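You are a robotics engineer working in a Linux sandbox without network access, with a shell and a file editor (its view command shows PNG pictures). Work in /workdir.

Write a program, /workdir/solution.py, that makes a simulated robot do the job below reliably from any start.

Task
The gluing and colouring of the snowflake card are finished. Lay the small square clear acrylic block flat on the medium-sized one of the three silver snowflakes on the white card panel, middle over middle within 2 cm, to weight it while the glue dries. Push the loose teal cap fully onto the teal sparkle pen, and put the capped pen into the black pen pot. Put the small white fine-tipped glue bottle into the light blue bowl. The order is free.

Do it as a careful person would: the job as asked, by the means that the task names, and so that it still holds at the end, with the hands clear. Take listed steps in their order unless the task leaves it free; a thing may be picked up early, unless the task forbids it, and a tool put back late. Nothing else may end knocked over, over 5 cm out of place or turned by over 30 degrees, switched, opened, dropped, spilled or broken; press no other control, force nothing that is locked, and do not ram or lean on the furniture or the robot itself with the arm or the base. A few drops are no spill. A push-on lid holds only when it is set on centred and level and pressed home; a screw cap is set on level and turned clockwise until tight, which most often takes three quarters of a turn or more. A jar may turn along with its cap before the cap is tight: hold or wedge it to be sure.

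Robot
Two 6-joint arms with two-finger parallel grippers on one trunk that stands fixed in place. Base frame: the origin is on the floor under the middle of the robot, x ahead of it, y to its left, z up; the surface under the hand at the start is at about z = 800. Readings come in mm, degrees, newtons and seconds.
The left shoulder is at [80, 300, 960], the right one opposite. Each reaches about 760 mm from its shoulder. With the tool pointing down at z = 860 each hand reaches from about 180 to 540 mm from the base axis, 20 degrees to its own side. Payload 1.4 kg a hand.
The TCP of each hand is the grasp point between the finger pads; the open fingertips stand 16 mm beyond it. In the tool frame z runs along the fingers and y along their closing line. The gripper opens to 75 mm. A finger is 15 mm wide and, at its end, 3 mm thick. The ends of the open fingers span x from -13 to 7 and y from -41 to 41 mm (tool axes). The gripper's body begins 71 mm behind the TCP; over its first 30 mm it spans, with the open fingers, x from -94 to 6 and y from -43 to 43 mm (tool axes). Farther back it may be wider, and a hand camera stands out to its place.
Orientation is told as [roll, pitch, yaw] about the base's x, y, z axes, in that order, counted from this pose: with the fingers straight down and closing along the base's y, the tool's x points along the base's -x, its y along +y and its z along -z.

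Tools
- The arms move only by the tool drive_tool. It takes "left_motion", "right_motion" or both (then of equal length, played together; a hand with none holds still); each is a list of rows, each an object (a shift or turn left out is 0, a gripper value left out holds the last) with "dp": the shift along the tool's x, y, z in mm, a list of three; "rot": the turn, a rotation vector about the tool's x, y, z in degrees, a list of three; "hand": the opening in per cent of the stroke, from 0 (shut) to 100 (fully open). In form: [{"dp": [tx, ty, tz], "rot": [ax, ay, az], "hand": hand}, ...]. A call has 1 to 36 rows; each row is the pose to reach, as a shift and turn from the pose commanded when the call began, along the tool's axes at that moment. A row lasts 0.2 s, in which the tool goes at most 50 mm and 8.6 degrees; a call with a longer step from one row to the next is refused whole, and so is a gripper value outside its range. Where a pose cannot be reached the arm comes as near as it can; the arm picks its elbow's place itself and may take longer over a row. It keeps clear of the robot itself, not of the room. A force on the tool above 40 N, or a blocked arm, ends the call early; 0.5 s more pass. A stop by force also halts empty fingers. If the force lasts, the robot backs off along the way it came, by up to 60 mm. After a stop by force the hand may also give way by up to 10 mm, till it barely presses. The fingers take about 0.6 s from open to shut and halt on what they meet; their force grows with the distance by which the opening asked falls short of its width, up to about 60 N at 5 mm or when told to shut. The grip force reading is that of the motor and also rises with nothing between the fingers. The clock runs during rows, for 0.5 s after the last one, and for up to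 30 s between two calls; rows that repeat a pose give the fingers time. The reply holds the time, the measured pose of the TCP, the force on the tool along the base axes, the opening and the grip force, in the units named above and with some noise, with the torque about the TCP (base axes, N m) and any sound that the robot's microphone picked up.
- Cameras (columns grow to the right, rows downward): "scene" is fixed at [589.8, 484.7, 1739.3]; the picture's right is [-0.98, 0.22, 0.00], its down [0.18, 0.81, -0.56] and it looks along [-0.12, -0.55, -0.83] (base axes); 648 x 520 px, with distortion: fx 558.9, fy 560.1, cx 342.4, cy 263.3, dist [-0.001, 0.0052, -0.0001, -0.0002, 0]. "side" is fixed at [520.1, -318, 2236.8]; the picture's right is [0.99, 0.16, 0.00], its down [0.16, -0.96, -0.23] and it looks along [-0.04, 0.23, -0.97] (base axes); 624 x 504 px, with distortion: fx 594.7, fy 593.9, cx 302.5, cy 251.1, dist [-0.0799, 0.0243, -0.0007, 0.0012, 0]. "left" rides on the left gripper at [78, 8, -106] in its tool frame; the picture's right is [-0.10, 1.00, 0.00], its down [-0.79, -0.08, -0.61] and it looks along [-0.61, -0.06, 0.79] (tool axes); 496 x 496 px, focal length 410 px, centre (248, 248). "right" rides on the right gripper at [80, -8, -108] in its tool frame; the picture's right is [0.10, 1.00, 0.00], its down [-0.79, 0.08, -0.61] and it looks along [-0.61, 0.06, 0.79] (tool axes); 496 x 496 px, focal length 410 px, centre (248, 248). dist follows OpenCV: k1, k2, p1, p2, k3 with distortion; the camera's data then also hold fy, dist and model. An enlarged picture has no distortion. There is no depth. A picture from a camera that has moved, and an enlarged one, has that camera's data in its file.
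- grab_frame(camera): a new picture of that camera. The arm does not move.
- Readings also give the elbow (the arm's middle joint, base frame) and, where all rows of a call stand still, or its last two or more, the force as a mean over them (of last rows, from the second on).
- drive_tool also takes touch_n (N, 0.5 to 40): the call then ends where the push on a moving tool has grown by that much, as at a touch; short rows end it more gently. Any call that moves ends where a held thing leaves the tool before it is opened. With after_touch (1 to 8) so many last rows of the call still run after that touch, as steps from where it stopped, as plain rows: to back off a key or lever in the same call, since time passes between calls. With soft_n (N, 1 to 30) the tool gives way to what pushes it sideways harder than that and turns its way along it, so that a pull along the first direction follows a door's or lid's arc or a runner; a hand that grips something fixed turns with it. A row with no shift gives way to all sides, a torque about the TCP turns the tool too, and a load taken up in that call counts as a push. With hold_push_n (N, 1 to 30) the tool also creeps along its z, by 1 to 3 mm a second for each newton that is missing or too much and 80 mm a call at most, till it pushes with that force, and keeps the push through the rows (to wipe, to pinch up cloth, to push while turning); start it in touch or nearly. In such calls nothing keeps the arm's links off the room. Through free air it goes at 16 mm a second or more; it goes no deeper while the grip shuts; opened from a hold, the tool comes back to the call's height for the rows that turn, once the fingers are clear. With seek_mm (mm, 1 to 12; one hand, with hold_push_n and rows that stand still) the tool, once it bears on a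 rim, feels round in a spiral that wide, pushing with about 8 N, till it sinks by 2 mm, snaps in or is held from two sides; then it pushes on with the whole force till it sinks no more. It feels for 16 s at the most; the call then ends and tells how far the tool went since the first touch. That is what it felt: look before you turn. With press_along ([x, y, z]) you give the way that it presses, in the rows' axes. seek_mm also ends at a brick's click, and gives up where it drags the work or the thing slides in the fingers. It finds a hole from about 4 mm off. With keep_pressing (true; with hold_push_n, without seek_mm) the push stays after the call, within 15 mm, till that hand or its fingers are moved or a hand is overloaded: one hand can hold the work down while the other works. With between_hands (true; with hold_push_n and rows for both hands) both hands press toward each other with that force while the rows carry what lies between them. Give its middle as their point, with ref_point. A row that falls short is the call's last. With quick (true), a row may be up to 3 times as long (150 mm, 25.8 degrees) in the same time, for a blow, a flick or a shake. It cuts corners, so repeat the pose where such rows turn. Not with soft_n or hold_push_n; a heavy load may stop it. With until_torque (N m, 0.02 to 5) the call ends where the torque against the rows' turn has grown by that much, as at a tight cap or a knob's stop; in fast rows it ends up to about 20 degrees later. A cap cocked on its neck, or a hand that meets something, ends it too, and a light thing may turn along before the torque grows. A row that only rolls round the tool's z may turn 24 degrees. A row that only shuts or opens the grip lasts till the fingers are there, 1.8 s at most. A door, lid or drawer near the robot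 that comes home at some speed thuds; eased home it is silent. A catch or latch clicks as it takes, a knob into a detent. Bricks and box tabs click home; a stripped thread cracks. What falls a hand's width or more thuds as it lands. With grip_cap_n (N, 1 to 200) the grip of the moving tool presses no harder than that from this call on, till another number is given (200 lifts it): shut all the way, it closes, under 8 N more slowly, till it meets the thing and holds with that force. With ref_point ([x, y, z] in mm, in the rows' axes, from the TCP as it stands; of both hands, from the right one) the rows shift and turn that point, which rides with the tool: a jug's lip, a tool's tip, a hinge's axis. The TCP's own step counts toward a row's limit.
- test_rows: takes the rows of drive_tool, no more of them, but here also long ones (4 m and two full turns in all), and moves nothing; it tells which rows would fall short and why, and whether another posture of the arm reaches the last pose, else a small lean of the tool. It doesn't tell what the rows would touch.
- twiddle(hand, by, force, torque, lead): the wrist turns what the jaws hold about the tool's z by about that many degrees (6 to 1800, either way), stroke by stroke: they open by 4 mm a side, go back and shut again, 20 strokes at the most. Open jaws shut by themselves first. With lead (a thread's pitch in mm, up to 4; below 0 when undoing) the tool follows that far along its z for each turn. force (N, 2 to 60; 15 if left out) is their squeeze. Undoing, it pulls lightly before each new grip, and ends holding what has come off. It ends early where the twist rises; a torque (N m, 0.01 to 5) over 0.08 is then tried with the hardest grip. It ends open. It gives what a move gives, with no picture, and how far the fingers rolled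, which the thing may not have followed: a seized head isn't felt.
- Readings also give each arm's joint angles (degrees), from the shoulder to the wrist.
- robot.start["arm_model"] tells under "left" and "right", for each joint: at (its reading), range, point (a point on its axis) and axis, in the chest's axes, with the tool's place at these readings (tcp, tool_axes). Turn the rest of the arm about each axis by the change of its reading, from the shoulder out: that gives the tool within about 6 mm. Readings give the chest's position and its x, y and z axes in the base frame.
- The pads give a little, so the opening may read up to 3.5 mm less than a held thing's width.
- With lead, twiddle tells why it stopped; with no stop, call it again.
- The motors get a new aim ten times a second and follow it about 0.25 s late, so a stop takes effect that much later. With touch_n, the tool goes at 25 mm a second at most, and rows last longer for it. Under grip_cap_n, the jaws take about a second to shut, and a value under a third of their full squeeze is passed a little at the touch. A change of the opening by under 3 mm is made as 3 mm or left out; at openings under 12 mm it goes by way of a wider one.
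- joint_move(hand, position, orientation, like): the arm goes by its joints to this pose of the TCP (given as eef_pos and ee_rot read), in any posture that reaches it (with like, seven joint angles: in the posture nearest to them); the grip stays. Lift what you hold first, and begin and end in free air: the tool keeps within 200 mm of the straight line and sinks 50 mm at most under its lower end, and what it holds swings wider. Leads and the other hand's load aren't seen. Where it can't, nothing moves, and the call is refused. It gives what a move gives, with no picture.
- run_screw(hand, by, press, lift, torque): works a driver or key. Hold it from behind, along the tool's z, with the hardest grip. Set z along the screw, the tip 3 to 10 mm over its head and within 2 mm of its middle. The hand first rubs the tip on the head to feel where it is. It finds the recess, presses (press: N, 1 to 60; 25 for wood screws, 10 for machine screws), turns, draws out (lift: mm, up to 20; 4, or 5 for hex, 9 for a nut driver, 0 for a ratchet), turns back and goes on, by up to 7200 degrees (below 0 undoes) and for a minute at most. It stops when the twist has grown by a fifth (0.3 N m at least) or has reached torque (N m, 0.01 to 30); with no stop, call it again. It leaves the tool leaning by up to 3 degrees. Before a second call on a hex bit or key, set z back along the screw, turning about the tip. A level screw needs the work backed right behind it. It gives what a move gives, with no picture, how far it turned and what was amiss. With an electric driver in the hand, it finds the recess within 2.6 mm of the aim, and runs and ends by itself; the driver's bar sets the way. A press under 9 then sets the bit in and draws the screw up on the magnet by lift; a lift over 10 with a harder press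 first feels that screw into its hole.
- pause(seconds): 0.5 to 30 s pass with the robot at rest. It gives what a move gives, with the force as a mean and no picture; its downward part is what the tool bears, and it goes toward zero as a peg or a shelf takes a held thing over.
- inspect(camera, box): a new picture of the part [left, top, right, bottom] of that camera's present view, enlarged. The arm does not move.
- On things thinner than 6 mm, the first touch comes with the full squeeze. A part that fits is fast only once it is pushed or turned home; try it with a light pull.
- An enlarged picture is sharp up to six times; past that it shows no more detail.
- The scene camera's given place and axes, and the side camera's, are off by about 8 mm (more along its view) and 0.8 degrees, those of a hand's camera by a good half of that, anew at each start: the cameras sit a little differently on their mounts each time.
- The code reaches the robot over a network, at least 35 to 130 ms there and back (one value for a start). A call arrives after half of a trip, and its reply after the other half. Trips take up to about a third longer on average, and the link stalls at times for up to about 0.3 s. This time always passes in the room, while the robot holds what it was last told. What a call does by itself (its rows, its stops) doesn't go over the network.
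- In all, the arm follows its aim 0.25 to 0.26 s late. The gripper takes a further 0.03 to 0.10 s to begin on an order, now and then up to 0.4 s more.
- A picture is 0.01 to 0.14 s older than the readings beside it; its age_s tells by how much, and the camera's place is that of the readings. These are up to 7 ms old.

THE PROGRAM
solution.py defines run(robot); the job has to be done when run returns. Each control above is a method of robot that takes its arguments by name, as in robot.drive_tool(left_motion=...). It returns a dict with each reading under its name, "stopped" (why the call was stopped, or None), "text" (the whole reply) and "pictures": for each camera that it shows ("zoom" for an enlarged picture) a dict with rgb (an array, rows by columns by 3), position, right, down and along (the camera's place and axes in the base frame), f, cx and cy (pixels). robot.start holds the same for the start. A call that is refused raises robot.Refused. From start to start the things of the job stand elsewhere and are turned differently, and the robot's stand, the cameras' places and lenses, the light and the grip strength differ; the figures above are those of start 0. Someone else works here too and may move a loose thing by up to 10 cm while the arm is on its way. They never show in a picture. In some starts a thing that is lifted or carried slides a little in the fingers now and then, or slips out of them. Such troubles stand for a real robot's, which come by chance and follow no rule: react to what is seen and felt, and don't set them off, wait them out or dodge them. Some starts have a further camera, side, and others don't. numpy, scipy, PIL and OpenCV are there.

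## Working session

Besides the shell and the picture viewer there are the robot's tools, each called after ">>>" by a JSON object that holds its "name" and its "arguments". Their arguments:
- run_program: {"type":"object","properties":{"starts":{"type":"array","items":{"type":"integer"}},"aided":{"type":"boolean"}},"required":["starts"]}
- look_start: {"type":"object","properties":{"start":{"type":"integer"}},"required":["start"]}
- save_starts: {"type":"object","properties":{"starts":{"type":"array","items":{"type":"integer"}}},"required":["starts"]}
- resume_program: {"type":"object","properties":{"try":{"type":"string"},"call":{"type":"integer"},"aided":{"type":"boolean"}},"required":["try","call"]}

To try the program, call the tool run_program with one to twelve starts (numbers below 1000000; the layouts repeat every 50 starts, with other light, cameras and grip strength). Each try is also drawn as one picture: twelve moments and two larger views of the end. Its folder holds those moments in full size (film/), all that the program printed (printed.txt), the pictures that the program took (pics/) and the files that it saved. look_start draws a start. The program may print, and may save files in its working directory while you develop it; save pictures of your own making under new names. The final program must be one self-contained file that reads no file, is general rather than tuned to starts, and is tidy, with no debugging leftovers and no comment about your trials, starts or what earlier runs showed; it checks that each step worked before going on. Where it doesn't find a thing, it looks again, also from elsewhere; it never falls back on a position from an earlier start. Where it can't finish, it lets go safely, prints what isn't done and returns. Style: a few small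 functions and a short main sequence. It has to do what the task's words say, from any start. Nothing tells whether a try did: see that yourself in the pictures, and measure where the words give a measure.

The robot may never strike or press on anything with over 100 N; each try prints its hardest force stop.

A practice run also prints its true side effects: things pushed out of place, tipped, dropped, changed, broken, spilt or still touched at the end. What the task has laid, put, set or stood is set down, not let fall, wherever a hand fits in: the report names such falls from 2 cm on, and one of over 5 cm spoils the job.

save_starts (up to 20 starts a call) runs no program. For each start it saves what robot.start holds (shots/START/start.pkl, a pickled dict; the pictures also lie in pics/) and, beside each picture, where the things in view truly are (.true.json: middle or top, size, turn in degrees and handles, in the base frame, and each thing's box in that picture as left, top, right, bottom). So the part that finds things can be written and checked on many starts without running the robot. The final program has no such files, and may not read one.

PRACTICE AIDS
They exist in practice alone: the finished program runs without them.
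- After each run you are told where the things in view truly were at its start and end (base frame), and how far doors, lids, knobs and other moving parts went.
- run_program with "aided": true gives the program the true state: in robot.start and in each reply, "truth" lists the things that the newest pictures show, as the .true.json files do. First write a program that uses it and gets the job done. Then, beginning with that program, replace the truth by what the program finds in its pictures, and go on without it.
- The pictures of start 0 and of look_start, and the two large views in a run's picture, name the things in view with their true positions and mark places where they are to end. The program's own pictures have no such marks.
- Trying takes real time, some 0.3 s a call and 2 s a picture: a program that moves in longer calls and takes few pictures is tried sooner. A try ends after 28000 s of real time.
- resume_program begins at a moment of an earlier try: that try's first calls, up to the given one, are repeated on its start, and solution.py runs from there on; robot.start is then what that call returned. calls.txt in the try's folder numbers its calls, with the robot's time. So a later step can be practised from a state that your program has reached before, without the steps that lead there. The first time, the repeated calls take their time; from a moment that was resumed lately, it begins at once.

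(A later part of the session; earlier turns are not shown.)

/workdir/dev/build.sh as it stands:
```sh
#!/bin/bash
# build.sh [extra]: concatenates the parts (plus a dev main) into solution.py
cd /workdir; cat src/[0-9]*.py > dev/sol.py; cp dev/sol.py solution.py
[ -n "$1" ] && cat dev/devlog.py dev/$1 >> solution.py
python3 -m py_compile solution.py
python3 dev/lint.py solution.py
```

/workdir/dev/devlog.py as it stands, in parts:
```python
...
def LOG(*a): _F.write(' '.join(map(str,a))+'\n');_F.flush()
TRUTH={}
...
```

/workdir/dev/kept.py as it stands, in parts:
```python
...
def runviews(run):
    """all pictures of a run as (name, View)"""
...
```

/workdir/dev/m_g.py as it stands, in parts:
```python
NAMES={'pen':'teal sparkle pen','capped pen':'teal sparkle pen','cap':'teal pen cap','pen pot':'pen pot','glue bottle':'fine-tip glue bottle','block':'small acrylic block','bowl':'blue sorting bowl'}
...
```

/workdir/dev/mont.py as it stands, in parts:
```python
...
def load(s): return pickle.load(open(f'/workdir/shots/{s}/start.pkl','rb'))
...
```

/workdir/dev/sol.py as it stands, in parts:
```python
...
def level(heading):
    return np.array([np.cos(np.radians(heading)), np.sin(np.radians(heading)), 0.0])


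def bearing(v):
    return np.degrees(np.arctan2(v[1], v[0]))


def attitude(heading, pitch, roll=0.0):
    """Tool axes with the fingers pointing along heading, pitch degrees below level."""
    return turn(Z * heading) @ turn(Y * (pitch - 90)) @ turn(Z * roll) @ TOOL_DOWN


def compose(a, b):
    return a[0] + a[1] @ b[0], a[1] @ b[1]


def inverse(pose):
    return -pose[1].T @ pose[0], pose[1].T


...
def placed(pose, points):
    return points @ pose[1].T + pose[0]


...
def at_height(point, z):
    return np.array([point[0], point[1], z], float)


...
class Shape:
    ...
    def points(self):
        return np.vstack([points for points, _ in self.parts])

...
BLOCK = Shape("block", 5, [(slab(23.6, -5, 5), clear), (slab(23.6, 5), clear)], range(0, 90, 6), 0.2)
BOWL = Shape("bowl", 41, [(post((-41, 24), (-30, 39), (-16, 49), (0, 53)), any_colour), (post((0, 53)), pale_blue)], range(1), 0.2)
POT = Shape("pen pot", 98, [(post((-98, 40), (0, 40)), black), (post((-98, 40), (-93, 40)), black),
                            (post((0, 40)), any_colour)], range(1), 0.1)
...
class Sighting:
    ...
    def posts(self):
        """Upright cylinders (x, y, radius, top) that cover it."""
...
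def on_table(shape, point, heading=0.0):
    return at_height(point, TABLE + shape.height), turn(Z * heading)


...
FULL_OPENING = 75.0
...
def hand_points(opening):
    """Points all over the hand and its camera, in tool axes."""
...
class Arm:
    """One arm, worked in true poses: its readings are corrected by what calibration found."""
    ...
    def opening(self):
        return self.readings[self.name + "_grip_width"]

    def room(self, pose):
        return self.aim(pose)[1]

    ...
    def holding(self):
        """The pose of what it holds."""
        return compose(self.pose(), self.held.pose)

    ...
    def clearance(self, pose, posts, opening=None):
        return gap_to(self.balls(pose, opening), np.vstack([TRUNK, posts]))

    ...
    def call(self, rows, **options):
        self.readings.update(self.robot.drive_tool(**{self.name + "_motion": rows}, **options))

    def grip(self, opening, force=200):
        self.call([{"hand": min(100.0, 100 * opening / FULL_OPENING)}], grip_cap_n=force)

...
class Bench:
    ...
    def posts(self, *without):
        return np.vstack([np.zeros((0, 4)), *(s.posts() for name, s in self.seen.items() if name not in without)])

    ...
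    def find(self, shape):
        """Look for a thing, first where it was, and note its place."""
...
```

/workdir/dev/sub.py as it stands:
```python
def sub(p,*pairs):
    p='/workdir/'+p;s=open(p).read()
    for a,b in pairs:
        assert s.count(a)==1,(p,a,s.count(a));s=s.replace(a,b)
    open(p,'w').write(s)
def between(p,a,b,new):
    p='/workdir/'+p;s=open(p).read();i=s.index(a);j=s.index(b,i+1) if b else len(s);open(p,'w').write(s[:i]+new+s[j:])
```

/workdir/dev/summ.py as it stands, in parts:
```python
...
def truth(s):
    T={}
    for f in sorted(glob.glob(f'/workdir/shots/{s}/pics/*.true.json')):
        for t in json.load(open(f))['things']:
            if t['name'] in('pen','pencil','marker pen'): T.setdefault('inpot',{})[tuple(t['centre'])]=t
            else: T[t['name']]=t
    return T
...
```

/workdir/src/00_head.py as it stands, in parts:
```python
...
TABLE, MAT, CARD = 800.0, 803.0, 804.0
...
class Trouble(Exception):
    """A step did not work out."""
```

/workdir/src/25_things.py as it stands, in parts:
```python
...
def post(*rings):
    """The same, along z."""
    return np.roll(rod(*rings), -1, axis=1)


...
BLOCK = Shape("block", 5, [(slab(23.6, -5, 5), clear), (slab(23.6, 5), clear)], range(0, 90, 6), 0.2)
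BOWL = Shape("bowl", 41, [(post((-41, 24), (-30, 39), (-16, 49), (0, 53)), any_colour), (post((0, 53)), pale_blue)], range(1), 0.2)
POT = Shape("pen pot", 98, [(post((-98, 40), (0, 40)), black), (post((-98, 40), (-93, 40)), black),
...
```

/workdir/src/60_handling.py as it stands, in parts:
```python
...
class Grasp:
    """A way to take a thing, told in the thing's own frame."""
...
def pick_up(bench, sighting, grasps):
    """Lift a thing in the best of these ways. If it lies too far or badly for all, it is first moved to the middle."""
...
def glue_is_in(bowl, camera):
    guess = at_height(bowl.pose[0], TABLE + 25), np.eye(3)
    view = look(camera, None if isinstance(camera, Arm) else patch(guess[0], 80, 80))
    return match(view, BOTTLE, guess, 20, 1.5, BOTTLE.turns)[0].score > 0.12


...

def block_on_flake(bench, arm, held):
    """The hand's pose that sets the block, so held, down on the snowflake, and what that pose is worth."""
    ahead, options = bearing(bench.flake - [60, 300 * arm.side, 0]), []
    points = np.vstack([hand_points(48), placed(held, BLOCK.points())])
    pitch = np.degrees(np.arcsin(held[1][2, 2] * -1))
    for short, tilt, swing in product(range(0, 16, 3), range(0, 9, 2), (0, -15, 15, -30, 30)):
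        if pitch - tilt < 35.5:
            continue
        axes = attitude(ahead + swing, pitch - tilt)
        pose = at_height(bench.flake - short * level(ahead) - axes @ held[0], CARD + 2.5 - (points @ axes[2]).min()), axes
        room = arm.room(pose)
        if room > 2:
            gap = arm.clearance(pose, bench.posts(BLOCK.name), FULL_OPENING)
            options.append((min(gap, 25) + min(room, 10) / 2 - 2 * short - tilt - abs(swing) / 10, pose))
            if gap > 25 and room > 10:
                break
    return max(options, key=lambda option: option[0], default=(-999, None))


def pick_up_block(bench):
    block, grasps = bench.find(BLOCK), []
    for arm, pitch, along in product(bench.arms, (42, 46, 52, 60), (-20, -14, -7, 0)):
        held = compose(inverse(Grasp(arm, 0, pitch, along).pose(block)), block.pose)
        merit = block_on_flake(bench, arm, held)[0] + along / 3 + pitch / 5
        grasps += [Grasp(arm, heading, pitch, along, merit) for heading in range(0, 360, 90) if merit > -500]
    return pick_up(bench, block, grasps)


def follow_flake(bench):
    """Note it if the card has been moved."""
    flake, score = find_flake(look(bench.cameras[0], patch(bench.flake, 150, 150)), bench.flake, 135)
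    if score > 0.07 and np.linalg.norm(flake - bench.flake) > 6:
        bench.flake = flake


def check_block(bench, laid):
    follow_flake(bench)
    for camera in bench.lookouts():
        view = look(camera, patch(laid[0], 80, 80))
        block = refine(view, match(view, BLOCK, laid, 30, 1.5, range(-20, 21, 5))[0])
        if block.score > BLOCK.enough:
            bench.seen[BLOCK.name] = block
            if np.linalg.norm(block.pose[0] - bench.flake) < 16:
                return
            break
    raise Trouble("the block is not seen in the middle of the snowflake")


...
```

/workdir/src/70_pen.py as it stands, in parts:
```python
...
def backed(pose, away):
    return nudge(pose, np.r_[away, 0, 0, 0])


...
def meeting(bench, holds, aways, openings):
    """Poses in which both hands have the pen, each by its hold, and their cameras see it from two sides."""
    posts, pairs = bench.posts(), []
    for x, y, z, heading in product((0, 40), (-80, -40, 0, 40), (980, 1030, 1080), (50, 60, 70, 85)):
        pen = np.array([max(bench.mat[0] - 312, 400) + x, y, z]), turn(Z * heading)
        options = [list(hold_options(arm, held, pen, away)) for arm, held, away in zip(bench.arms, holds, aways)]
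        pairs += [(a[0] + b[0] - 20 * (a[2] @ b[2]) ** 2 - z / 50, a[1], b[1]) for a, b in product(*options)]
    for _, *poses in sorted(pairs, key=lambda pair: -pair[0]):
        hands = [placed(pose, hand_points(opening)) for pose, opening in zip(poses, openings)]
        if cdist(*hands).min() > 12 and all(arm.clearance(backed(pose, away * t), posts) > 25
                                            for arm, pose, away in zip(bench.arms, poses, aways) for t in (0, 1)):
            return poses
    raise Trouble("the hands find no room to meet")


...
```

```bash
cd /workdir/dev; cp -r ../src /tmp/src_031; python3 - <<'E'
from sub import *
sub('src/70_pen.py',
("""        if cdist(*hands).min() > 12 and all(arm.clearance(backed(pose, away * t), posts) > 25
                                            for arm, pose, away in zip(bench.arms, poses, aways) for t in (0, 1)):
""","""        stops = [(arm, backed(pose, away * t)) for arm, pose, away in zip(bench.arms, poses, aways) for t in (0, 1)]
        if cdist(*hands).min() > 12 and all(arm.clearance(pose, posts) > 25 and arm.room(pose) > 6 for arm, pose in stops):
"""))
sub('src/25_things.py',("(post((0, 53)), pale_blue)], range(1), 0.2)","(post((0, 53)), pale_blue)], range(1), 0.11)"))
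sub('src/60_handling.py',("[0].score > 0.12","[0].score > 0.09"))
E
cat k8.py; cat k25.py; cat rp.py; cat summ.py | head -30
```

```text
from kept import *
import time
from summ import truth
def mk(s):
    b=Bench(fake(f'start{s}'));T=truth(s);b.flake=np.array(T['medium silver snowflake']['centre'],float);b.mat=b.flake+MAT_MIDDLE
    for sh,n in ((POT,'pen pot'),(BOWL,'blue sorting bowl'),(BLOCK,'small acrylic block')): b.seen[sh.name]=Sighting(sh,on_table(sh,T[n]['centre']))
    return b,T
def caphold(p,near):
    s=Sighting(CAP,on_table(CAP,[0,0]));h=compose(inverse(Grasp(None,180*near,p,0).pose(s)),s.pose);return h
if __name__=='__main__':
  for s in (0,3,7,12,20):
    b,T=mk(s);L,R=b.arms;print('start',s,b.flake)
    cases={}
    for p in (80,90):
        for near in (0,1):
            h=compose(caphold(p,near),inverse(CAP_ON_PEN));cases[f'cap{p}/{near}']=((h,BY_BUTT),(10*h[1][:,0],-RUN_UP*BY_BUTT[1][:,0]),(11,11))
    cases['R>L cap']=((BY_CAP,BY_BUTT),(-80*Z,-60*Z),(36,11));cases['R>L across']=((ACROSS_FINGERS['left'],BY_BUTT),(-80*Z,-60*Z),(36,11))
    cases['L>R across']=((BY_CAP,ACROSS_FINGERS['right']),(-60*Z,-80*Z),(11,36));cases['L>R butt']=((pen_hold(10,170),BY_BUTT),(-60*Z,-80*Z),(11,36))
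    for k,(holds,aways,op) in cases.items():
        L.held=R.held=None;t=time.time()
        try:
            P=meeting(b,holds,aways,op);pen=compose(P[0],holds[0]);ac=[unit(np.cross(pen[1][:,0],compose(p,a.mount)[0]-pen[0])) for p,a in zip(P,b.arms)]
            print('  ',k,pen[0],round(bearing(pen[1][:,0])),*[solve_joints(a.side,p)[0].round() for a,p in zip(b.arms,P)],round(ac[0]@ac[1],2),round(time.time()-t,1))
        except Trouble as e: print('  ',k,e)
    if s==7: break
  for n,sh,h in (('butt',PEN,BY_BUTT),('cap',CAPPED_PEN,BY_CAP),('acl',PEN,ACROSS_FINGERS['left']),('acr',CAPPED_PEN,ACROSS_FINGERS['right']),('lying',CAP,caphold(80,1)),('stand',CAP,(np.array([6.1,0,21]),turn(Y*-61)))):
    L.held=Sighting(sh,h);print(n,resting(L))
from kept import *
for run,tag,vs,T,name,pose in kept('03*','confirm','confirm!'):
    if name!='bowl': continue
    v=vs[0];out=[]
    for st in (1,2,3):
        a=match(v,BOWL,pose,24,1.5*st,[0])[0];a=match(v,BOWL,a.pose,14,st,[0])[0]
        far=[]
        for d in (55*X,-55*X,55*Y,-55*Y):
            f=match(v,BOWL,shifted(pose,d),12,st,[0])[0];far.append(f.score)
        out.append(f'{a.score:.2f} ({max(far):.2f}) {(a.pose[0]-pose[0])[:2]}')
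    print(run[4:],*out)
import json,numpy as np
from PIL import Image
def pic(path):
    d=json.load(open(path+'.json'));d['rgb']=np.array(Image.open(path+'.png').convert('RGB'));return d
import glob,pickle
class Fake:
    def __init__(s,start): s.start=start
def fake(run):
    n=int(run.split('start')[-1])
    d=pickle.load(open(f'/workdir/shots/{n}/start.pkl','rb'))
    return Fake(d)
import json,pickle,glob,sys,os
def truth(s):
    T={}
    for f in sorted(glob.glob(f'/workdir/shots/{s}/pics/*.true.json')):
        for t in json.load(open(f))['things']:
            if t['name'] in('pen','pencil','marker pen'): T.setdefault('inpot',{})[tuple(t['centre'])]=t
            else: T[t['name']]=t
    return T
if __name__=='__main__':
  names=set()
  for s in range(0,20):
    T=truth(s); d=pickle.load(open(f'/workdir/shots/{s}/start.pkl','rb'))
    names|=set(T)
    o=f'{s} {"S" if "side" in d["pictures"] else "-"} '
    for n,k in [('small acrylic block','blk'),('medium silver snowflake','fl'),('teal sparkle pen','pen'),('teal pen cap','cap'),('pen pot','pot'),('fine-tip glue bottle','glue'),('blue sorting bowl','bowl')]:
        t=T.get(n)
        o+=f" {k}:"+(f"{t['centre'][0]:.0f},{t['centre'][1]:.0f},{t['centre'][2]:.0f}/{t['yaw']:.0f}/{t['tilt']:.0f}" if t else 'None')
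    print(o, len(T.get('inpot',[])))
  print(names)
```

```bash
cd /workdir; ls runs | tail -30; cat runs/031_start11/log.txt | cut -c1-200 | head -80
```

```text
024_start5
024_start6
025_start2
025_start4
025_start5
025_start6
025_start7
025_start8
026_start10
026_start11
026_start12
026_start13
026_start2
026_start3
027_start11
028_start11
029_start11
029_start13
030_start10
030_start11
030_start14
030_start15
030_start16
030_start17
031_start10
031_start11
031_start18
031_start19
031_start20
031_start21
  TEXT left left hand out of reach, approached as far as the arm can: row 3 (row 3: joint 4 at its end (1 is at the shoulder); short by 32.0 mm and 0.0 degrees)
14s inspect scene pen pot@[435.5 333.  898. ]/0:0.62 -> pen pot@[435.5 333.  898. ]/0:0.60 cpu0.1
185s inspect scene pen pot@[435.5 333.  898. ]/0:0.60 -> pen pot@[428.5 323.  898. ]/0:0.60 cpu0.1
185s inspect scene bowl@[ 458.  -242.5  841. ]/0:0.81 -> bowl@[ 457.5 -243.   841. ]/0:0.79 cpu0.0
185s inspect scene bowl@[ 458.  -242.5  841. ]/0:0.80 -> bowl@[ 457.5 -242.5  841. ]/0:0.79 cpu0.0
185s inspect scene pen@[498.5 199.5 805.5]/90:0.50 -> pen@[498.5 199.5 805.5]/90:0.54 cpu0.4
185s inspect scene glue bottle@[575.5 -19.  812. ]/-1:0.33 -> glue bottle@[575.5 -19.5 812. ]/-1:0.35 cpu0.2
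185s inspect scene block@[499.8  81.1 805. ]/62:0.33 -> block@[498.9  80.5 805. ]/62:0.43 cpu0.1
185s inspect scene block@[685.5 188.  809. ]/1:0.27 -> block@[685.  188.5 809. ]/0:0.24 cpu0.1
185s inspect scene block@[ 529.5 -244.3  805. ]/90:0.22 ->  cpu0.1
185s inspect scene cap@[564.5 230.  820. ]/0:0.40 -> cap@[564. 230. 820.]/0:0.46 cpu0.0
== get_ready 185s [-10. -21. 101.  73.  84. -12.] [-14. -25. 102.  69.  82. -11.]
  pen pot 0.6 [4.5 0. ] 0
  bowl 0.79 [ 2.5 -0.5] 0
  pen 0.54 [3.5 0.5] 90
  glue bottle 0.35 [0.5 0.5] -1
  block 0.43 [ 6.9 -1.5] 62
  cap 0.46 [4. 0.] 0
  fixed ('scene', array([-5.5,  7.4, -2.4,  0.6, -0.4, -0. ])) ('side', array([-1.2,  3.8,  3.8,  0.1, -0.2,  0.1]))
CHECK glue scene False 0.04 bowl 0.79
CHECK glue side False 0.01 bowl 0.79
185s inspect scene bowl@[ 457.5 -242.5  841. ]/0:0.79 -> bowl@[ 457.5 -243.   841. ]/0:0.81 cpu0.1
185s inspect scene glue bottle@[575.5 -19.5 812. ]/-1:0.35 -> glue bottle@[575.5 -19.5 812. ]/-0:0.33 cpu0.2
185s best_grasp glue bottle@[575.5 -19.5 812. ]/-0:0.33 -> right h0 p55 a0 cpu0.1
  confirm glue bottle 0.37 [-1.  -1.5  0. ]
  grip right 23.6 14.7 [569.9 -20.6 817.5] [-2.5, -1.2, 1.3]
215s lift glue bottle@[575.5 -19.5 812. ]/-0:0.33 right h0 p55 a0 -> right cpu0.3
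  confirm bowl 0.37 [-2.5 -3.5  0. ]
  confirm bowl 0.26 [0. 0. 0.]
CHECK glue right True 0.49 bowl 0.26
== put_glue_in_bowl 228s [-10. -20. 101.  73.  84. -12.] [ -6.  10. 125.  11.  50. -41.]
233s inspect scene bowl@[ 457.5 -243.   841. ]/0:0.81 -> bowl@[ 457.5 -243.   841. ]/0:0.69 cpu0.0
CHECK glue scene True 0.18 bowl 0.69
233s inspect scene bowl@[ 457.5 -243.   841. ]/0:0.69 -> bowl@[ 457.5 -243.   841. ]/0:0.69 cpu0.0
CHECK glue side True 0.45 bowl 0.69
233s inspect scene pen@[498.5 199.5 805.5]/90:0.54 -> pen@[498.5 199.5 805.5]/90:0.56 cpu0.4
233s best_grasp pen@[498.5 199.5 805.5]/90:0.56 ->  cpu0.1
233s best_grasp pen@[498.5 199.5 805.5]/90:0.56 -> right h350 p42 a-35.0 cpu1.0
  confirm pen 0.56 [-2.5  5.   0. ]
  grip right 10.4 32.5 [489.6 163.6 816.8] [-3.3, -3.3, 1.8]
255s lift pen@[498.5 199.5 805.5]/90:0.56 right h350 p42 a-35.0 -> right cpu0.3
281s inspect scene pen@[449.  161.3 805.5]/0:1.00 -> pen@[449.  158.8 805.5]/90:0.55 cpu0.4
281s inspect scene pen@[449.5 159.  805.5]/90:0.50 -> pen@[449.5 159.  805.5]/90:0.57 cpu0.4
== set_down 281s [-10. -20. 101.  73.  84. -12.] [-15. -26. 102.  69.  81. -11.]
281s PRINT Setback: the pen had to be moved first.
289s inspect scene pen@[449.5 159.  805.5]/90:0.57 -> pen@[449.5 159.  805.5]/90:0.57 cpu0.4
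289s best_grasp pen@[449.5 159.  805.5]/90:0.57 -> left h0 p90 a10 cpu0.1
  confirm pen 0.56 [-1. -1.  0.]
  grip left 10.5 27.6 [448.4 168.5 816.4] [-0.3, 0.7, 2.3]
309s lift pen@[449.5 159.  805.5]/90:0.57 left h0 p90 a10 -> left cpu0.5
309s PRINT Setback: the left hand does not reach so far.
322s PRINT Setback: the left hand does not reach so far.
344s inspect scene pen@[445.4  70.1 805.5]/0:1.00 -> pen@[447.9  72.  805.5]/70:0.56 cpu0.4
344s inspect scene pen@[447.9  72.1 805.5]/70:0.49 -> pen@[447.9  72.1 805.5]/70:0.59 cpu0.4
344s inspect scene pen@[437.   40.2 805.5]/-110:0.30 ->  cpu0.4
== set_down 344s [-10. -20. 101.  73.  84. -12.] [-15. -26. 103.  69.  81. -11.]
354s inspect scene pen@[447.9  72.1 805.5]/70:0.59 -> pen@[447.9  72.1 805.5]/70:0.59 cpu0.4
354s best_grasp pen@[447.9  72.1 805.5]/70:0.59 ->  cpu0.1
354s best_grasp pen@[447.9  72.1 805.5]/70:0.59 -> right h0 p42 a-35.0 cpu1.1
  confirm pen 0.55 [-2.1  0.2  0. ]
  grip right 10.4 28.1 [433.9  33.5 817.6] [-0.5, -0.6, 2.0]
373s lift pen@[447.9  72.1 805.5]/70:0.59 right h0 p42 a-35.0 -> right cpu0.3
398s inspect scene pen@[449.  160.7 805.5]/0:1.00 -> pen@[447.  161.7 805.5]/91:0.57 cpu0.5
398s inspect scene pen@[447.  161.5 805.5]/91:0.51 -> pen@[446.5 162.  805.5]/90:0.56 cpu0.4
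== set_down 398s [-10. -20. 101.  73.  84. -12.] [-13. -25. 102.  70.  83. -10.]
398s PRINT Setback: the pen had to be moved first.
411s inspect scene pen@[446.5 162.  805.5]/90:0.56 -> pen@[446.5 161.5 805.5]/90:0.57 cpu0.5
411s best_grasp pen@[446.5 161.5 805.5]/90:0.57 -> left h0 p90 a10 cpu0.1
  confirm pen 0.55 [-0.5 -0.5  0. ]
  grip left 10.7 30.0 [444.9 171.8 816.7] [1.8, -0.4, 3.2]
431s lift pen@[446.5 161.5 805.5]/90:0.57 left h0 p90 a10 -> left cpu0.6
431s PRINT Setback: the left hand does not reach so far.
443s PRINT Setback: the left hand does not reach so far.
466s inspect scene pen@[445.4  69.9 805.5]/0:1.00 -> pen@[447.2  73.  805.5]/70:0.54 cpu0.4
466s inspect scene pen@[447.4  72.7 805.5]/70:0.50 -> pen@[447.4  72.7 805.5]/70:0.55 cpu0.4
== set_down 466s [-10. -20. 101.  73.  83. -12.] [-13. -25. 102.  70.  83. -10.]
  flake [0. 0. 0.] 0.147
474s inspect scene block@[498.9  80.5 805. ]/62:0.43 -> block@[501.4  80.9 805. ]/65:0.41 cpu0.1
474s best_grasp block@[501.4  80.9 805. ]/65:0.41 ->  cpu0.0
474s best_grasp block@[501.4  80.9 805. ]/65:0.41 -> left h270 p60 a0.0 cpu2.3
```

```bash
cd /workdir/dev; python3 - <<'E'
from sub import *
between('src/60_handling.py','def block_on_flake','def follow_flake','''def block_on_flake(bench, arm, held):
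    """The hand's pose that sets the block, so held, down on the snowflake, after what that pose is worth.

    At the end of the arm's reach the hand comes in flatter and the block is laid a little short.
    """
    ahead, options = bearing(bench.flake - [60, 300 * arm.side, 0]), []
    pitch, corners = np.degrees(np.arcsin(-held[1][2, 2])), placed(held, BLOCK.points())
    for short, tilt in product(range(0, 16, 3), range(0, 15, 2)):
        up = attitude(0, pitch - tilt)[2]
        lowest = (np.vstack([hand_points(48), corners]) @ up).min()
        drop = (corners @ up).min() - lowest
        for swing in (0, -15, 15, -30, 30):
            axes = attitude(ahead + swing, pitch - tilt)
            pose = at_height(bench.flake - short * level(ahead) - axes @ held[0], CARD + 2.5 - lowest), axes
            if drop > 13 or (room := arm.room(pose)) < 2:
                break
            gap = min(arm.clearance(pose, bench.posts(BLOCK.name), FULL_OPENING), 25)
            options.append((gap + min(room, 10) / 2 - short**2 / 8 - tilt - 2 * drop - abs(swing) / 10, pose))
            if gap == 25:
                break
    return max(options, key=lambda option: option[0], default=(-999, None))


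def pick_up_block(bench):
    block, grasps = bench.find(BLOCK), []
    for arm, pitch, along in product(bench.arms, (42, 46, 52, 60), (-20, -14, -7, 0)):
        held = compose(inverse(Grasp(arm, 0, pitch, along).pose(block)), block.pose)
        merit = block_on_flake(bench, arm, held)[0] + along / 3 + pitch / 5
        grasps += [Grasp(arm, heading, pitch, along, merit) for heading in range(0, 360, 90) if merit > -500]
    if not grasps:
        raise Trouble("the snowflake is out of reach")
    return pick_up(bench, block, grasps)


''')
E
./build.sh m_g.py; cat > k26.py <<'E'
from kept import *
import time,sol
for run in sorted(glob.glob('/workdir/runs/03[01]_*')):
    run=run.split('/')[-1];n=int(run.split('start')[1])
    b,_,_=runviews(run);T=truth(n)
    for sh,nm in ((POT,'pen pot'),(BOWL,'blue sorting bowl')): b.seen[sh.name]=Sighting(sh,on_table(sh,T[nm]['centre']))
    blk=Sighting(BLOCK,on_table(BLOCK,T['small acrylic block']['centre'],T['small acrylic block']['yaw']))
    t=time.time();out=[]
    for fl in (b.flake,np.array([727,0,804.])):
      b.flake=fl
      for arm in b.arms:
        best=[]
        for pitch,along in product((42,46,52,60),(-20,-14,-7,0)):
            held=compose(inverse(Grasp(arm,0,pitch,along).pose(blk)),blk.pose)
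            m,p=block_on_flake(b,arm,held);best.append((m+along/3+pitch/5,pitch,along,p,held))
        m,pitch,along,p,held=max(best,key=lambda x:x[0])
        if p is None: out.append('none');continue
        H=compose(p,held);out.append(f'{m:.0f} p{pitch} a{along} ->p{np.degrees(np.arcsin(-p[1][2,2])):.0f} short{np.linalg.norm((H[0]-fl)[:2]):.0f} z{placed(H,BLOCK.points())[:,2].min()-804:.0f} |')
    print(run,*out,round(time.time()-t,1))
E
timeout 500 python3 k26.py
```

```text
UNDEFINED tweak in run
030_start10 21 p42 a-20 ->p36 short3 z2 | 18 p42 a-20 ->p36 short6 z2 | 21 p42 a-20 ->p36 short3 z2 | 21 p42 a-20 ->p36 short3 z2 | 3.3
030_start11 -18 p42 a-20 ->p32 short12 z13 | none none 21 p42 a-20 ->p36 short3 z2 | 3.7
030_start14 30 p42 a-7 ->p36 short0 z2 | 38 p42 a0 ->p42 short0 z2 | 10 p42 a-20 ->p36 short9 z2 | 21 p42 a-20 ->p36 short3 z2 | 3.9
030_start15 22 p42 a-20 ->p36 short3 z2 | 21 p42 a-20 ->p36 short3 z2 | 21 p42 a-20 ->p36 short3 z2 | 21 p42 a-20 ->p36 short3 z2 | 4.4
030_start16 26 p42 a-14 ->p36 short0 z2 | 38 p42 a0 ->p42 short0 z2 | -9 p42 a-20 ->p36 short9 z2 | 21 p42 a-20 ->p36 short3 z2 | 4.7
030_start17 38 p42 a0 ->p42 short0 z2 | -5 p42 a-20 ->p32 short6 z13 | 21 p42 a-20 ->p36 short3 z2 | none 3.8
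031_start10 21 p42 a-20 ->p36 short3 z2 | 18 p42 a-20 ->p36 short6 z2 | 21 p42 a-20 ->p36 short3 z2 | 21 p42 a-20 ->p36 short3 z2 | 3.1
031_start11 none none none 21 p42 a-20 ->p36 short3 z2 | 3.6
031_start18 40 p52 a0 ->p52 short0 z2 | 38 p42 a0 ->p42 short0 z2 | 21 p42 a-20 ->p36 short3 z2 | 21 p42 a-20 ->p36 short3 z2 | 3.1
031_start19 39 p52 a0 ->p52 short0 z2 | 39 p46 a0 ->p46 short0 z2 | 21 p42 a-20 ->p36 short3 z2 | 21 p42 a-20 ->p36 short3 z2 | 3.3
031_start20 39 p46 a0 ->p46 short0 z2 | 12 p42 a-20 ->p36 short9 z2 | 18 p42 a-20 ->p36 short6 z2 | 21 p42 a-20 ->p36 short3 z2 | 3.3
031_start21 40 p52 a0 ->p52 short0 z2 | 39 p46 a0 ->p46 short0 z2 | 21 p42 a-20 ->p36 short3 z2 | 21 p42 a-20 ->p36 short3 z2 | 3.3
```

```bash
cd /workdir/dev; python3 - <<'E'
from sub import *
sub('src/60_handling.py',("if drop > 13 or","if drop > 17 or"),("bench.flake) < 16:","bench.flake) < 17:"))
E
./build.sh m_g.py; timeout 500 python3 k26.py | grep -E "start1[17]"
cat > m_t.py <<'E'
import glob
def which(robot):
    for n in range(40):
        d=pickle.load(open(f'/workdir/shots/{n}/start.pkl','rb'))
        if all(np.allclose(d[k],robot.start[k],atol=0.5) for k in ('left_eef_pos','right_eef_pos')): return n
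def tweak(bench):
    """a mishap of my own making: the fingers open for a moment"""
    G=globals();n=which(bench.left.robot);plan=PLAN[n];LOG('PLAN',n,plan)
    jobs,name,armname,calls=plan
    for j in ('put_glue_in_bowl','cap_and_pot_pen','lay_block_on_flake'):
        if j[0] not in jobs: G[j]=lambda b:None
    dr=Arm.drive;count=[0]
    def drive(s,steps,**o):
        if s.held and s.name==armname and s.held.shape is G[name]:
            count[0]+=1
            if count[0]==calls:
                LOG('PRINT induced drop',name,s.holding()[0]);CARRIED.add(NAMES[s.held.shape.name])
                s.grip(s.opening()+9);s.call([{}]*3);s.grip(0,30)
        dr(s,steps,**o)
    Arm.drive=drive
E
cat > mk.sh <<'E'
#!/bin/bash
# mk.sh 'PLAN={...}' : spy build with induced drops
cd /workdir/dev; (cat m_g.py m_t.py; echo "$1") > m_tmp.py; ./build.sh m_tmp.py
E
chmod +x mk.sh; ./mk.sh "PLAN={22:('c','CAP','left',1),23:('c','CAP','left',1),24:('c','CAP','left',2),25:('c','PEN','left',3),26:('c','CAPPED_PEN','left',1),27:('p','BOTTLE','right',3)}"; grep -n "left_eef_pos" -r ../shots/22/pics/*.json | head -2; python3 - <<'E'
import pickle
for n in (22,23,24): print(pickle.load(open(f'/workdir/shots/{n}/start.pkl','rb'))['left_eef_pos'])
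E
```

```text
UNDEFINED tweak in run
030_start11 -18 p42 a-20 ->p30 short6 z19 | none none 21 p42 a-20 ->p36 short3 z2 | 3.7
030_start17 38 p42 a0 ->p42 short0 z2 | -5 p42 a-20 ->p32 short6 z13 | 21 p42 a-20 ->p36 short3 z2 | none 4.3
031_start11 -31 p42 a-20 ->p30 short12 z19 | none none 21 p42 a-20 ->p36 short3 z2 | 3.6
[398.3, 301.2, 885.3]
[306.6, 301.7, 884.6]
[305.9, 302.2, 884.8]
```

```bash
cd /workdir/dev; python3 - <<'E'
from sub import *
between('dev/m_t.py','def which','def tweak','''def which(robot):
    import json
    for n in range(40):
        T={t['name']:t for f in glob.glob(f'/workdir/shots/{n}/pics/*.true.json') for t in json.load(open(f))['things']}
        if all(np.allclose(T[k]['centre'],TRUTH[k]['centre'],atol=2) for k in ('medium silver snowflake','pen pot','blue sorting bowl') if k in T and k in TRUTH): return n
''')
E
./mk.sh "PLAN={22:('c','CAP','left',1),23:('c','CAP','left',1),24:('c','CAP','left',2),25:('c','PEN','left',3),26:('c','CAPPED_PEN','left',1),27:('p','BOTTLE','right',3)}"
```

```text
(no output)
```

>>> {"name": "run_program", "arguments": {"starts": [22,23,24,25,26,27], "aided": true}}

```text
start 22: the program ran to its end; ended at 361 s after 246 calls; force stops 0; side effects: none; picture: runs/032_start22/film.png
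truly, at the start (base frame, mm): small acrylic block middle [399.0, 65.0, 805.0], turned -174.0 degrees; medium silver snowflake middle [627.0, 103.0, 804.0], turned -88.0 degrees; teal sparkle pen middle [395.0, 199.0, 806.0], turned -90.0 degrees; pen pot middle [435.0, 481.0, 849.0], turned 177.0 degrees; fine-tip glue bottle middle [475.0, -20.0, 812.0], turned -90.0 degrees; blue sorting bowl middle [367.0, -212.0, 821.0], turned -24.0 degrees; teal pen cap middle [460.0, 230.0, 820.0], turned -90.0 degrees; pencil middle [418.0, 454.0, 889.0], turned 58.0 degrees; pen middle [447.0, 455.0, 875.0], turned 113.0 degrees; pen middle [407.0, 484.0, 875.0], turned -1.0 degrees; marker pen middle [451.0, 478.0, 871.0], turned -77.0 degrees; silver sparkle pen middle [564.0, -268.0, 806.0], turned 95.0 degrees; silver pen cap middle [569.0, -324.0, 806.0], turned 95.0 degrees; large acrylic block middle [555.0, 375.0, 806.0], turned -82.0 degrees; pen middle [421.0, 506.0, 875.0], turned -63.0 degrees; medium snowflake die middle [545.0, -425.0, 800.0], turned -90.0 degrees
truly, at the end (base frame, mm): small acrylic block middle [399.0, 65.0, 805.0], turned -174.0 degrees; medium silver snowflake middle [627.0, 103.0, 804.0], turned -88.0 degrees; teal sparkle pen middle [432.0, 483.0, 873.0], turned -23.0 degrees; pen pot middle [435.0, 481.0, 849.0], turned 177.0 degrees; fine-tip glue bottle middle [475.0, -20.0, 812.0], turned -90.0 degrees; blue sorting bowl middle [367.0, -212.0, 821.0], turned -24.0 degrees; teal pen cap middle [432.0, 483.0, 929.0], turned -35.0 degrees; pencil middle [418.0, 454.0, 889.0], turned 58.0 degrees; pen middle [407.0, 484.0, 875.0], turned -1.0 degrees; pen middle [447.0, 455.0, 875.0], turned 113.0 degrees; pen middle [421.0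, 506.0, 875.0], turned -63.0 degrees; pencil middle [452.0, 508.0, 889.0], turned -121.0 degrees; marker pen middle [451.0, 478.0, 871.0], turned -77.0 degrees; large acrylic block middle [555.0, 375.0, 806.0], turned -82.0 degrees; medium snowflake die middle [545.0, -425.0, 800.0], turned -90.0 degrees; silver pen cap middle [569.0, -324.0, 806.0], turned 95.0 degrees

start 23: the program ran to its end; ended at 357 s after 244 calls; force stops 0; side effects: none; picture: runs/032_start23/film.png
truly, at the start (base frame, mm): small acrylic block middle [496.0, 95.0, 805.0], turned 100.0 degrees; medium silver snowflake middle [677.0, 53.0, 804.0], turned -88.0 degrees; teal sparkle pen middle [445.0, 149.0, 806.0], turned -90.0 degrees; pen pot middle [477.0, 382.0, 849.0], turned 26.0 degrees; fine-tip glue bottle middle [525.0, -70.0, 812.0], turned -90.0 degrees; blue sorting bowl middle [377.0, -157.0, 821.0], turned -167.0 degrees; marker pen middle [461.0, 377.0, 871.0], turned 132.0 degrees; pencil middle [475.0, 350.0, 889.0], turned 88.0 degrees; pen middle [454.0, 399.0, 875.0], turned -38.0 degrees; pen middle [501.0, 367.0, 875.0], turned 146.0 degrees; pencil middle [479.0, 414.0, 889.0], turned -93.0 degrees; pen middle [503.0, 393.0, 875.0], turned -152.0 degrees; silver sparkle pen middle [614.0, -318.0, 806.0], turned 95.0 degrees; silver pen cap middle [619.0, -374.0, 806.0], turned 95.0 degrees; teal pen cap middle [510.0, 180.0, 820.0], turned -90.0 degrees; gold sparkle pen middle [651.0, -322.0, 806.0], turned 98.0 degrees
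truly, at the end (base frame, mm): small acrylic block middle [496.0, 95.0, 805.0], turned 100.0 degrees; medium silver snowflake middle [677.0, 53.0, 804.0], turned -88.0 degrees; teal sparkle pen middle [482.0, 385.0, 873.0], turned -5.0 degrees; pen pot middle [477.0, 382.0, 849.0], turned 26.0 degrees; fine-tip glue bottle middle [525.0, -70.0, 812.0], turned -90.0 degrees; blue sorting bowl middle [377.0, -157.0, 821.0], turned -167.0 degrees; teal pen cap middle [482.0, 385.0, 929.0], turned -31.0 degrees; pencil middle [475.0, 350.0, 889.0], turned 88.0 degrees; pen middle [454.0, 399.0, 875.0], turned -38.0 degrees; marker pen middle [461.0, 377.0, 871.0], turned 132.0 degrees; pencil middle [479.0, 414.0, 889.0], turned -93.0 degrees; pen middle [501.0, 367.0, 875.0], turned 146.0 degrees; pen middle [503.0, 393.0, 875.0], turned -152.0 degrees; large acrylic block middle [605.0, 325.0, 806.0], turned -82.0 degrees; silver sparkle pen middle [614.0, -318.0, 806.0], turned 95.0 degrees; silver pen cap middle [619.0, -374.0, 806.0], turned 95.0 degrees

start 24: the program ran to its end; ended at 946 s after 791 calls; force stops 0; side effects: none; picture: runs/032_start24/film.png
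truly, at the start (base frame, mm): small acrylic block middle [506.0, -18.0, 805.0], turned -15.0 degrees; medium silver snowflake middle [727.0, 3.0, 804.0], turned -88.0 degrees; teal sparkle pen middle [495.0, 99.0, 806.0], turned -90.0 degrees; pen pot middle [434.0, 319.0, 849.0], turned 38.0 degrees; fine-tip glue bottle middle [575.0, -120.0, 812.0], turned -90.0 degrees; blue sorting bowl middle [435.0, -293.0, 821.0], turned -178.0 degrees; pen middle [408.0, 330.0, 875.0], turned -26.0 degrees; marker pen middle [420.0, 310.0, 871.0], turned 145.0 degrees; pencil middle [429.0, 351.0, 889.0], turned -81.0 degrees; pencil middle [439.0, 288.0, 889.0], turned 100.0 degrees; pen middle [457.0, 336.0, 875.0], turned -140.0 degrees; pen middle [461.0, 310.0, 875.0], turned 158.0 degrees; silver sparkle pen middle [664.0, -368.0, 806.0], turned 95.0 degrees; glue nozzle middle [615.0, -120.0, 812.0], turned -90.0 degrees; silver pen cap middle [669.0, -424.0, 806.0], turned 95.0 degrees; teal pen cap middle [560.0, 130.0, 820.0], turned -90.0 degrees
truly, at the end (base frame, mm): small acrylic block middle [506.0, -18.0, 805.0], turned -15.0 degrees; medium silver snowflake middle [727.0, 3.0, 804.0], turned -88.0 degrees; teal sparkle pen middle [442.0, 321.0, 873.0], turned 64.0 degrees; pen pot middle [434.0, 319.0, 849.0], turned 38.0 degrees; fine-tip glue bottle middle [575.0, -120.0, 812.0], turned -90.0 degrees; blue sorting bowl middle [435.0, -293.0, 821.0], turned -178.0 degrees; teal pen cap middle [442.0, 321.0, 929.0], turned 109.0 degrees; pencil middle [429.0, 351.0, 889.0], turned -81.0 degrees; pen middle [408.0, 330.0, 875.0], turned -26.0 degrees; pencil middle [439.0, 288.0, 889.0], turned 100.0 degrees; marker pen middle [420.0, 310.0,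 871.0], turned 145.0 degrees; pen middle [457.0, 336.0, 875.0], turned -140.0 degrees; pen middle [461.0, 310.0, 875.0], turned 158.0 degrees

start 25: the program ran to its end; ended at 413 s after 267 calls; force stops 0; side effects: none; picture: runs/032_start25/film.png
truly, at the start (base frame, mm): small acrylic block middle [558.0, -5.0, 805.0], turned 165.0 degrees; medium silver snowflake middle [727.0, 53.0, 804.0], turned -88.0 degrees; teal sparkle pen middle [495.0, 149.0, 806.0], turned -90.0 degrees; pen pot middle [545.0, 379.0, 849.0], turned 73.0 degrees; fine-tip glue bottle middle [575.0, -70.0, 812.0], turned -90.0 degrees; blue sorting bowl middle [483.0, -210.0, 821.0], turned 47.0 degrees; pen middle [517.0, 373.0, 875.0], turned 9.0 degrees; marker pen middle [538.0, 364.0, 871.0], turned 180.0 degrees; pencil middle [523.0, 402.0, 889.0], turned -46.0 degrees; pencil middle [567.0, 356.0, 889.0], turned 135.0 degrees; pen middle [554.0, 406.0, 875.0], turned -105.0 degrees; pen middle [573.0, 387.0, 875.0], turned -167.0 degrees; teal pen cap middle [560.0, 180.0, 820.0], turned -90.0 degrees; large acrylic block middle [655.0, 325.0, 806.0], turned -82.0 degrees; silver sparkle pen middle [664.0, -318.0, 806.0], turned 95.0 degrees; silver pen cap middle [669.0, -374.0, 806.0], turned 95.0 degrees
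truly, at the end (base frame, mm): small acrylic block middle [558.0, -5.0, 805.0], turned 165.0 degrees; medium silver snowflake middle [727.0, 53.0, 804.0], turned -88.0 degrees; teal sparkle pen middle [552.0, 380.0, 873.0], turned -2.0 degrees; pen pot middle [545.0, 379.0, 849.0], turned 73.0 degrees; fine-tip glue bottle middle [575.0, -70.0, 812.0], turned -90.0 degrees; blue sorting bowl middle [483.0, -210.0, 821.0], turned 47.0 degrees; teal pen cap middle [552.0, 380.0, 929.0], turned -11.0 degrees; pencil middle [523.0, 402.0, 889.0], turned -46.0 degrees; pen middle [517.0, 373.0, 875.0], turned 9.0 degrees; marker pen middle [538.0, 364.0, 871.0], turned 180.0 degrees; pencil middle [567.0, 356.0, 889.0], turned 135.0 degrees; pen middle [554.0, 406.0, 875.0], turned -105.0 degrees; pen middle [573.0, 387.0, 875.0], turned -167.0 degrees

start 26: the program ran to its end; ended at 496 s after 336 calls; force stops 0; side effects: none; picture: runs/032_start26/film.png
truly, at the start (base frame, mm): small acrylic block middle [553.0, -57.0, 805.0], turned 41.0 degrees; medium silver snowflake middle [727.0, 3.0, 804.0], turned -88.0 degrees; teal sparkle pen middle [495.0, 99.0, 806.0], turned -90.0 degrees; pen pot middle [450.0, 349.0, 849.0], turned -19.0 degrees; fine-tip glue bottle middle [575.0, -120.0, 812.0], turned -90.0 degrees; blue sorting bowl middle [409.0, -240.0, 821.0], turned 96.0 degrees; pencil middle [426.0, 328.0, 889.0], turned 43.0 degrees; marker pen middle [435.0, 357.0, 871.0], turned 87.0 degrees; pen middle [456.0, 321.0, 875.0], turned 101.0 degrees; pen middle [446.0, 377.0, 875.0], turned -83.0 degrees; pen middle [476.0, 339.0, 875.0], turned 163.0 degrees; pencil middle [474.0, 370.0, 889.0], turned -138.0 degrees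; silver sparkle pen middle [664.0, -368.0, 806.0], turned 95.0 degrees; glue nozzle middle [615.0, -120.0, 812.0], turned -90.0 degrees; silver pen cap middle [669.0, -424.0, 806.0], turned 95.0 degrees; teal pen cap middle [560.0, 130.0, 820.0], turned -90.0 degrees
truly, at the end (base frame, mm): small acrylic block middle [553.0, -57.0, 805.0], turned 42.0 degrees; medium silver snowflake middle [727.0, 3.0, 804.0], turned -88.0 degrees; teal sparkle pen middle [458.0, 350.0, 873.0], turned -2.0 degrees; pen pot middle [450.0, 349.0, 849.0], turned -19.0 degrees; fine-tip glue bottle middle [575.0, -120.0, 812.0], turned -90.0 degrees; blue sorting bowl middle [409.0, -240.0, 821.0], turned 96.0 degrees; teal pen cap middle [458.0, 350.0, 929.0], turned -37.0 degrees; pencil middle [426.0, 328.0, 889.0], turned 43.0 degrees; pen middle [446.0, 377.0, 875.0], turned -83.0 degrees; marker pen middle [435.0, 357.0, 871.0], turned 87.0 degrees; pen middle [456.0, 321.0, 875.0], turned 101.0 degrees; pencil middle [474.0, 370.0, 889.0], turned -138.0 degrees; pen middle [476.0, 339.0, 875.0], turned 163.0 degrees

start 27: the program ran to its end; ended at 207 s after 153 calls; force stops 0; side effects: none; picture: runs/032_start27/film.png
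truly, at the start (base frame, mm): small acrylic block middle [526.0, -43.0, 805.0], turned -57.0 degrees; medium silver snowflake middle [677.0, 3.0, 804.0], turned -88.0 degrees; teal sparkle pen middle [445.0, 99.0, 806.0], turned -90.0 degrees; pen pot middle [473.0, 250.0, 849.0], turned 161.0 degrees; fine-tip glue bottle middle [525.0, -120.0, 812.0], turned -90.0 degrees; blue sorting bowl middle [455.0, -279.0, 821.0], turned 68.0 degrees; pen middle [447.0, 260.0, 875.0], turned -17.0 degrees; pencil middle [449.0, 229.0, 889.0], turned 42.0 degrees; pen middle [466.0, 278.0, 875.0], turned -79.0 degrees; pen middle [478.0, 222.0, 875.0], turned 97.0 degrees; marker pen middle [488.0, 243.0, 871.0], turned -92.0 degrees; pencil middle [497.0, 271.0, 889.0], turned -137.0 degrees; silver sparkle pen middle [614.0, -368.0, 806.0], turned 95.0 degrees; glue nozzle middle [565.0, -120.0, 812.0], turned -90.0 degrees; silver pen cap middle [619.0, -424.0, 806.0], turned 95.0 degrees; teal pen cap middle [510.0, 130.0, 820.0], turned -90.0 degrees
truly, at the end (base frame, mm): small acrylic block middle [526.0, -43.0, 805.0], turned -57.0 degrees; medium silver snowflake middle [677.0, 3.0, 804.0], turned -88.0 degrees; teal sparkle pen middle [445.0, 99.0, 806.0], turned -90.0 degrees; pen pot middle [473.0, 250.0, 849.0], turned 161.0 degrees; fine-tip glue bottle middle [455.0, -279.0, 828.0], turned -90.0 degrees; blue sorting bowl middle [455.0, -279.0, 821.0], turned 68.0 degrees; pen middle [447.0, 260.0, 875.0], turned -17.0 degrees; pencil middle [449.0, 229.0, 889.0], turned 42.0 degrees; pen middle [466.0, 278.0, 875.0], turned -79.0 degrees; pencil middle [497.0, 271.0, 889.0], turned -137.0 degrees; pen middle [478.0, 222.0, 875.0], turned 97.0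 degrees; marker pen middle [488.0, 243.0, 871.0], turned -92.0 degrees; glue nozzle middle [493.0, -279.0, 839.0], turned -90.0 degrees; teal pen cap middle [510.0, 130.0, 820.0], turned -90.0 degrees; silver sparkle pen middle [614.0, -368.0, 806.0], turned 95.0 degrees; large acrylic block middle [605.0, 275.0, 806.0], turned -82.0 degrees
```

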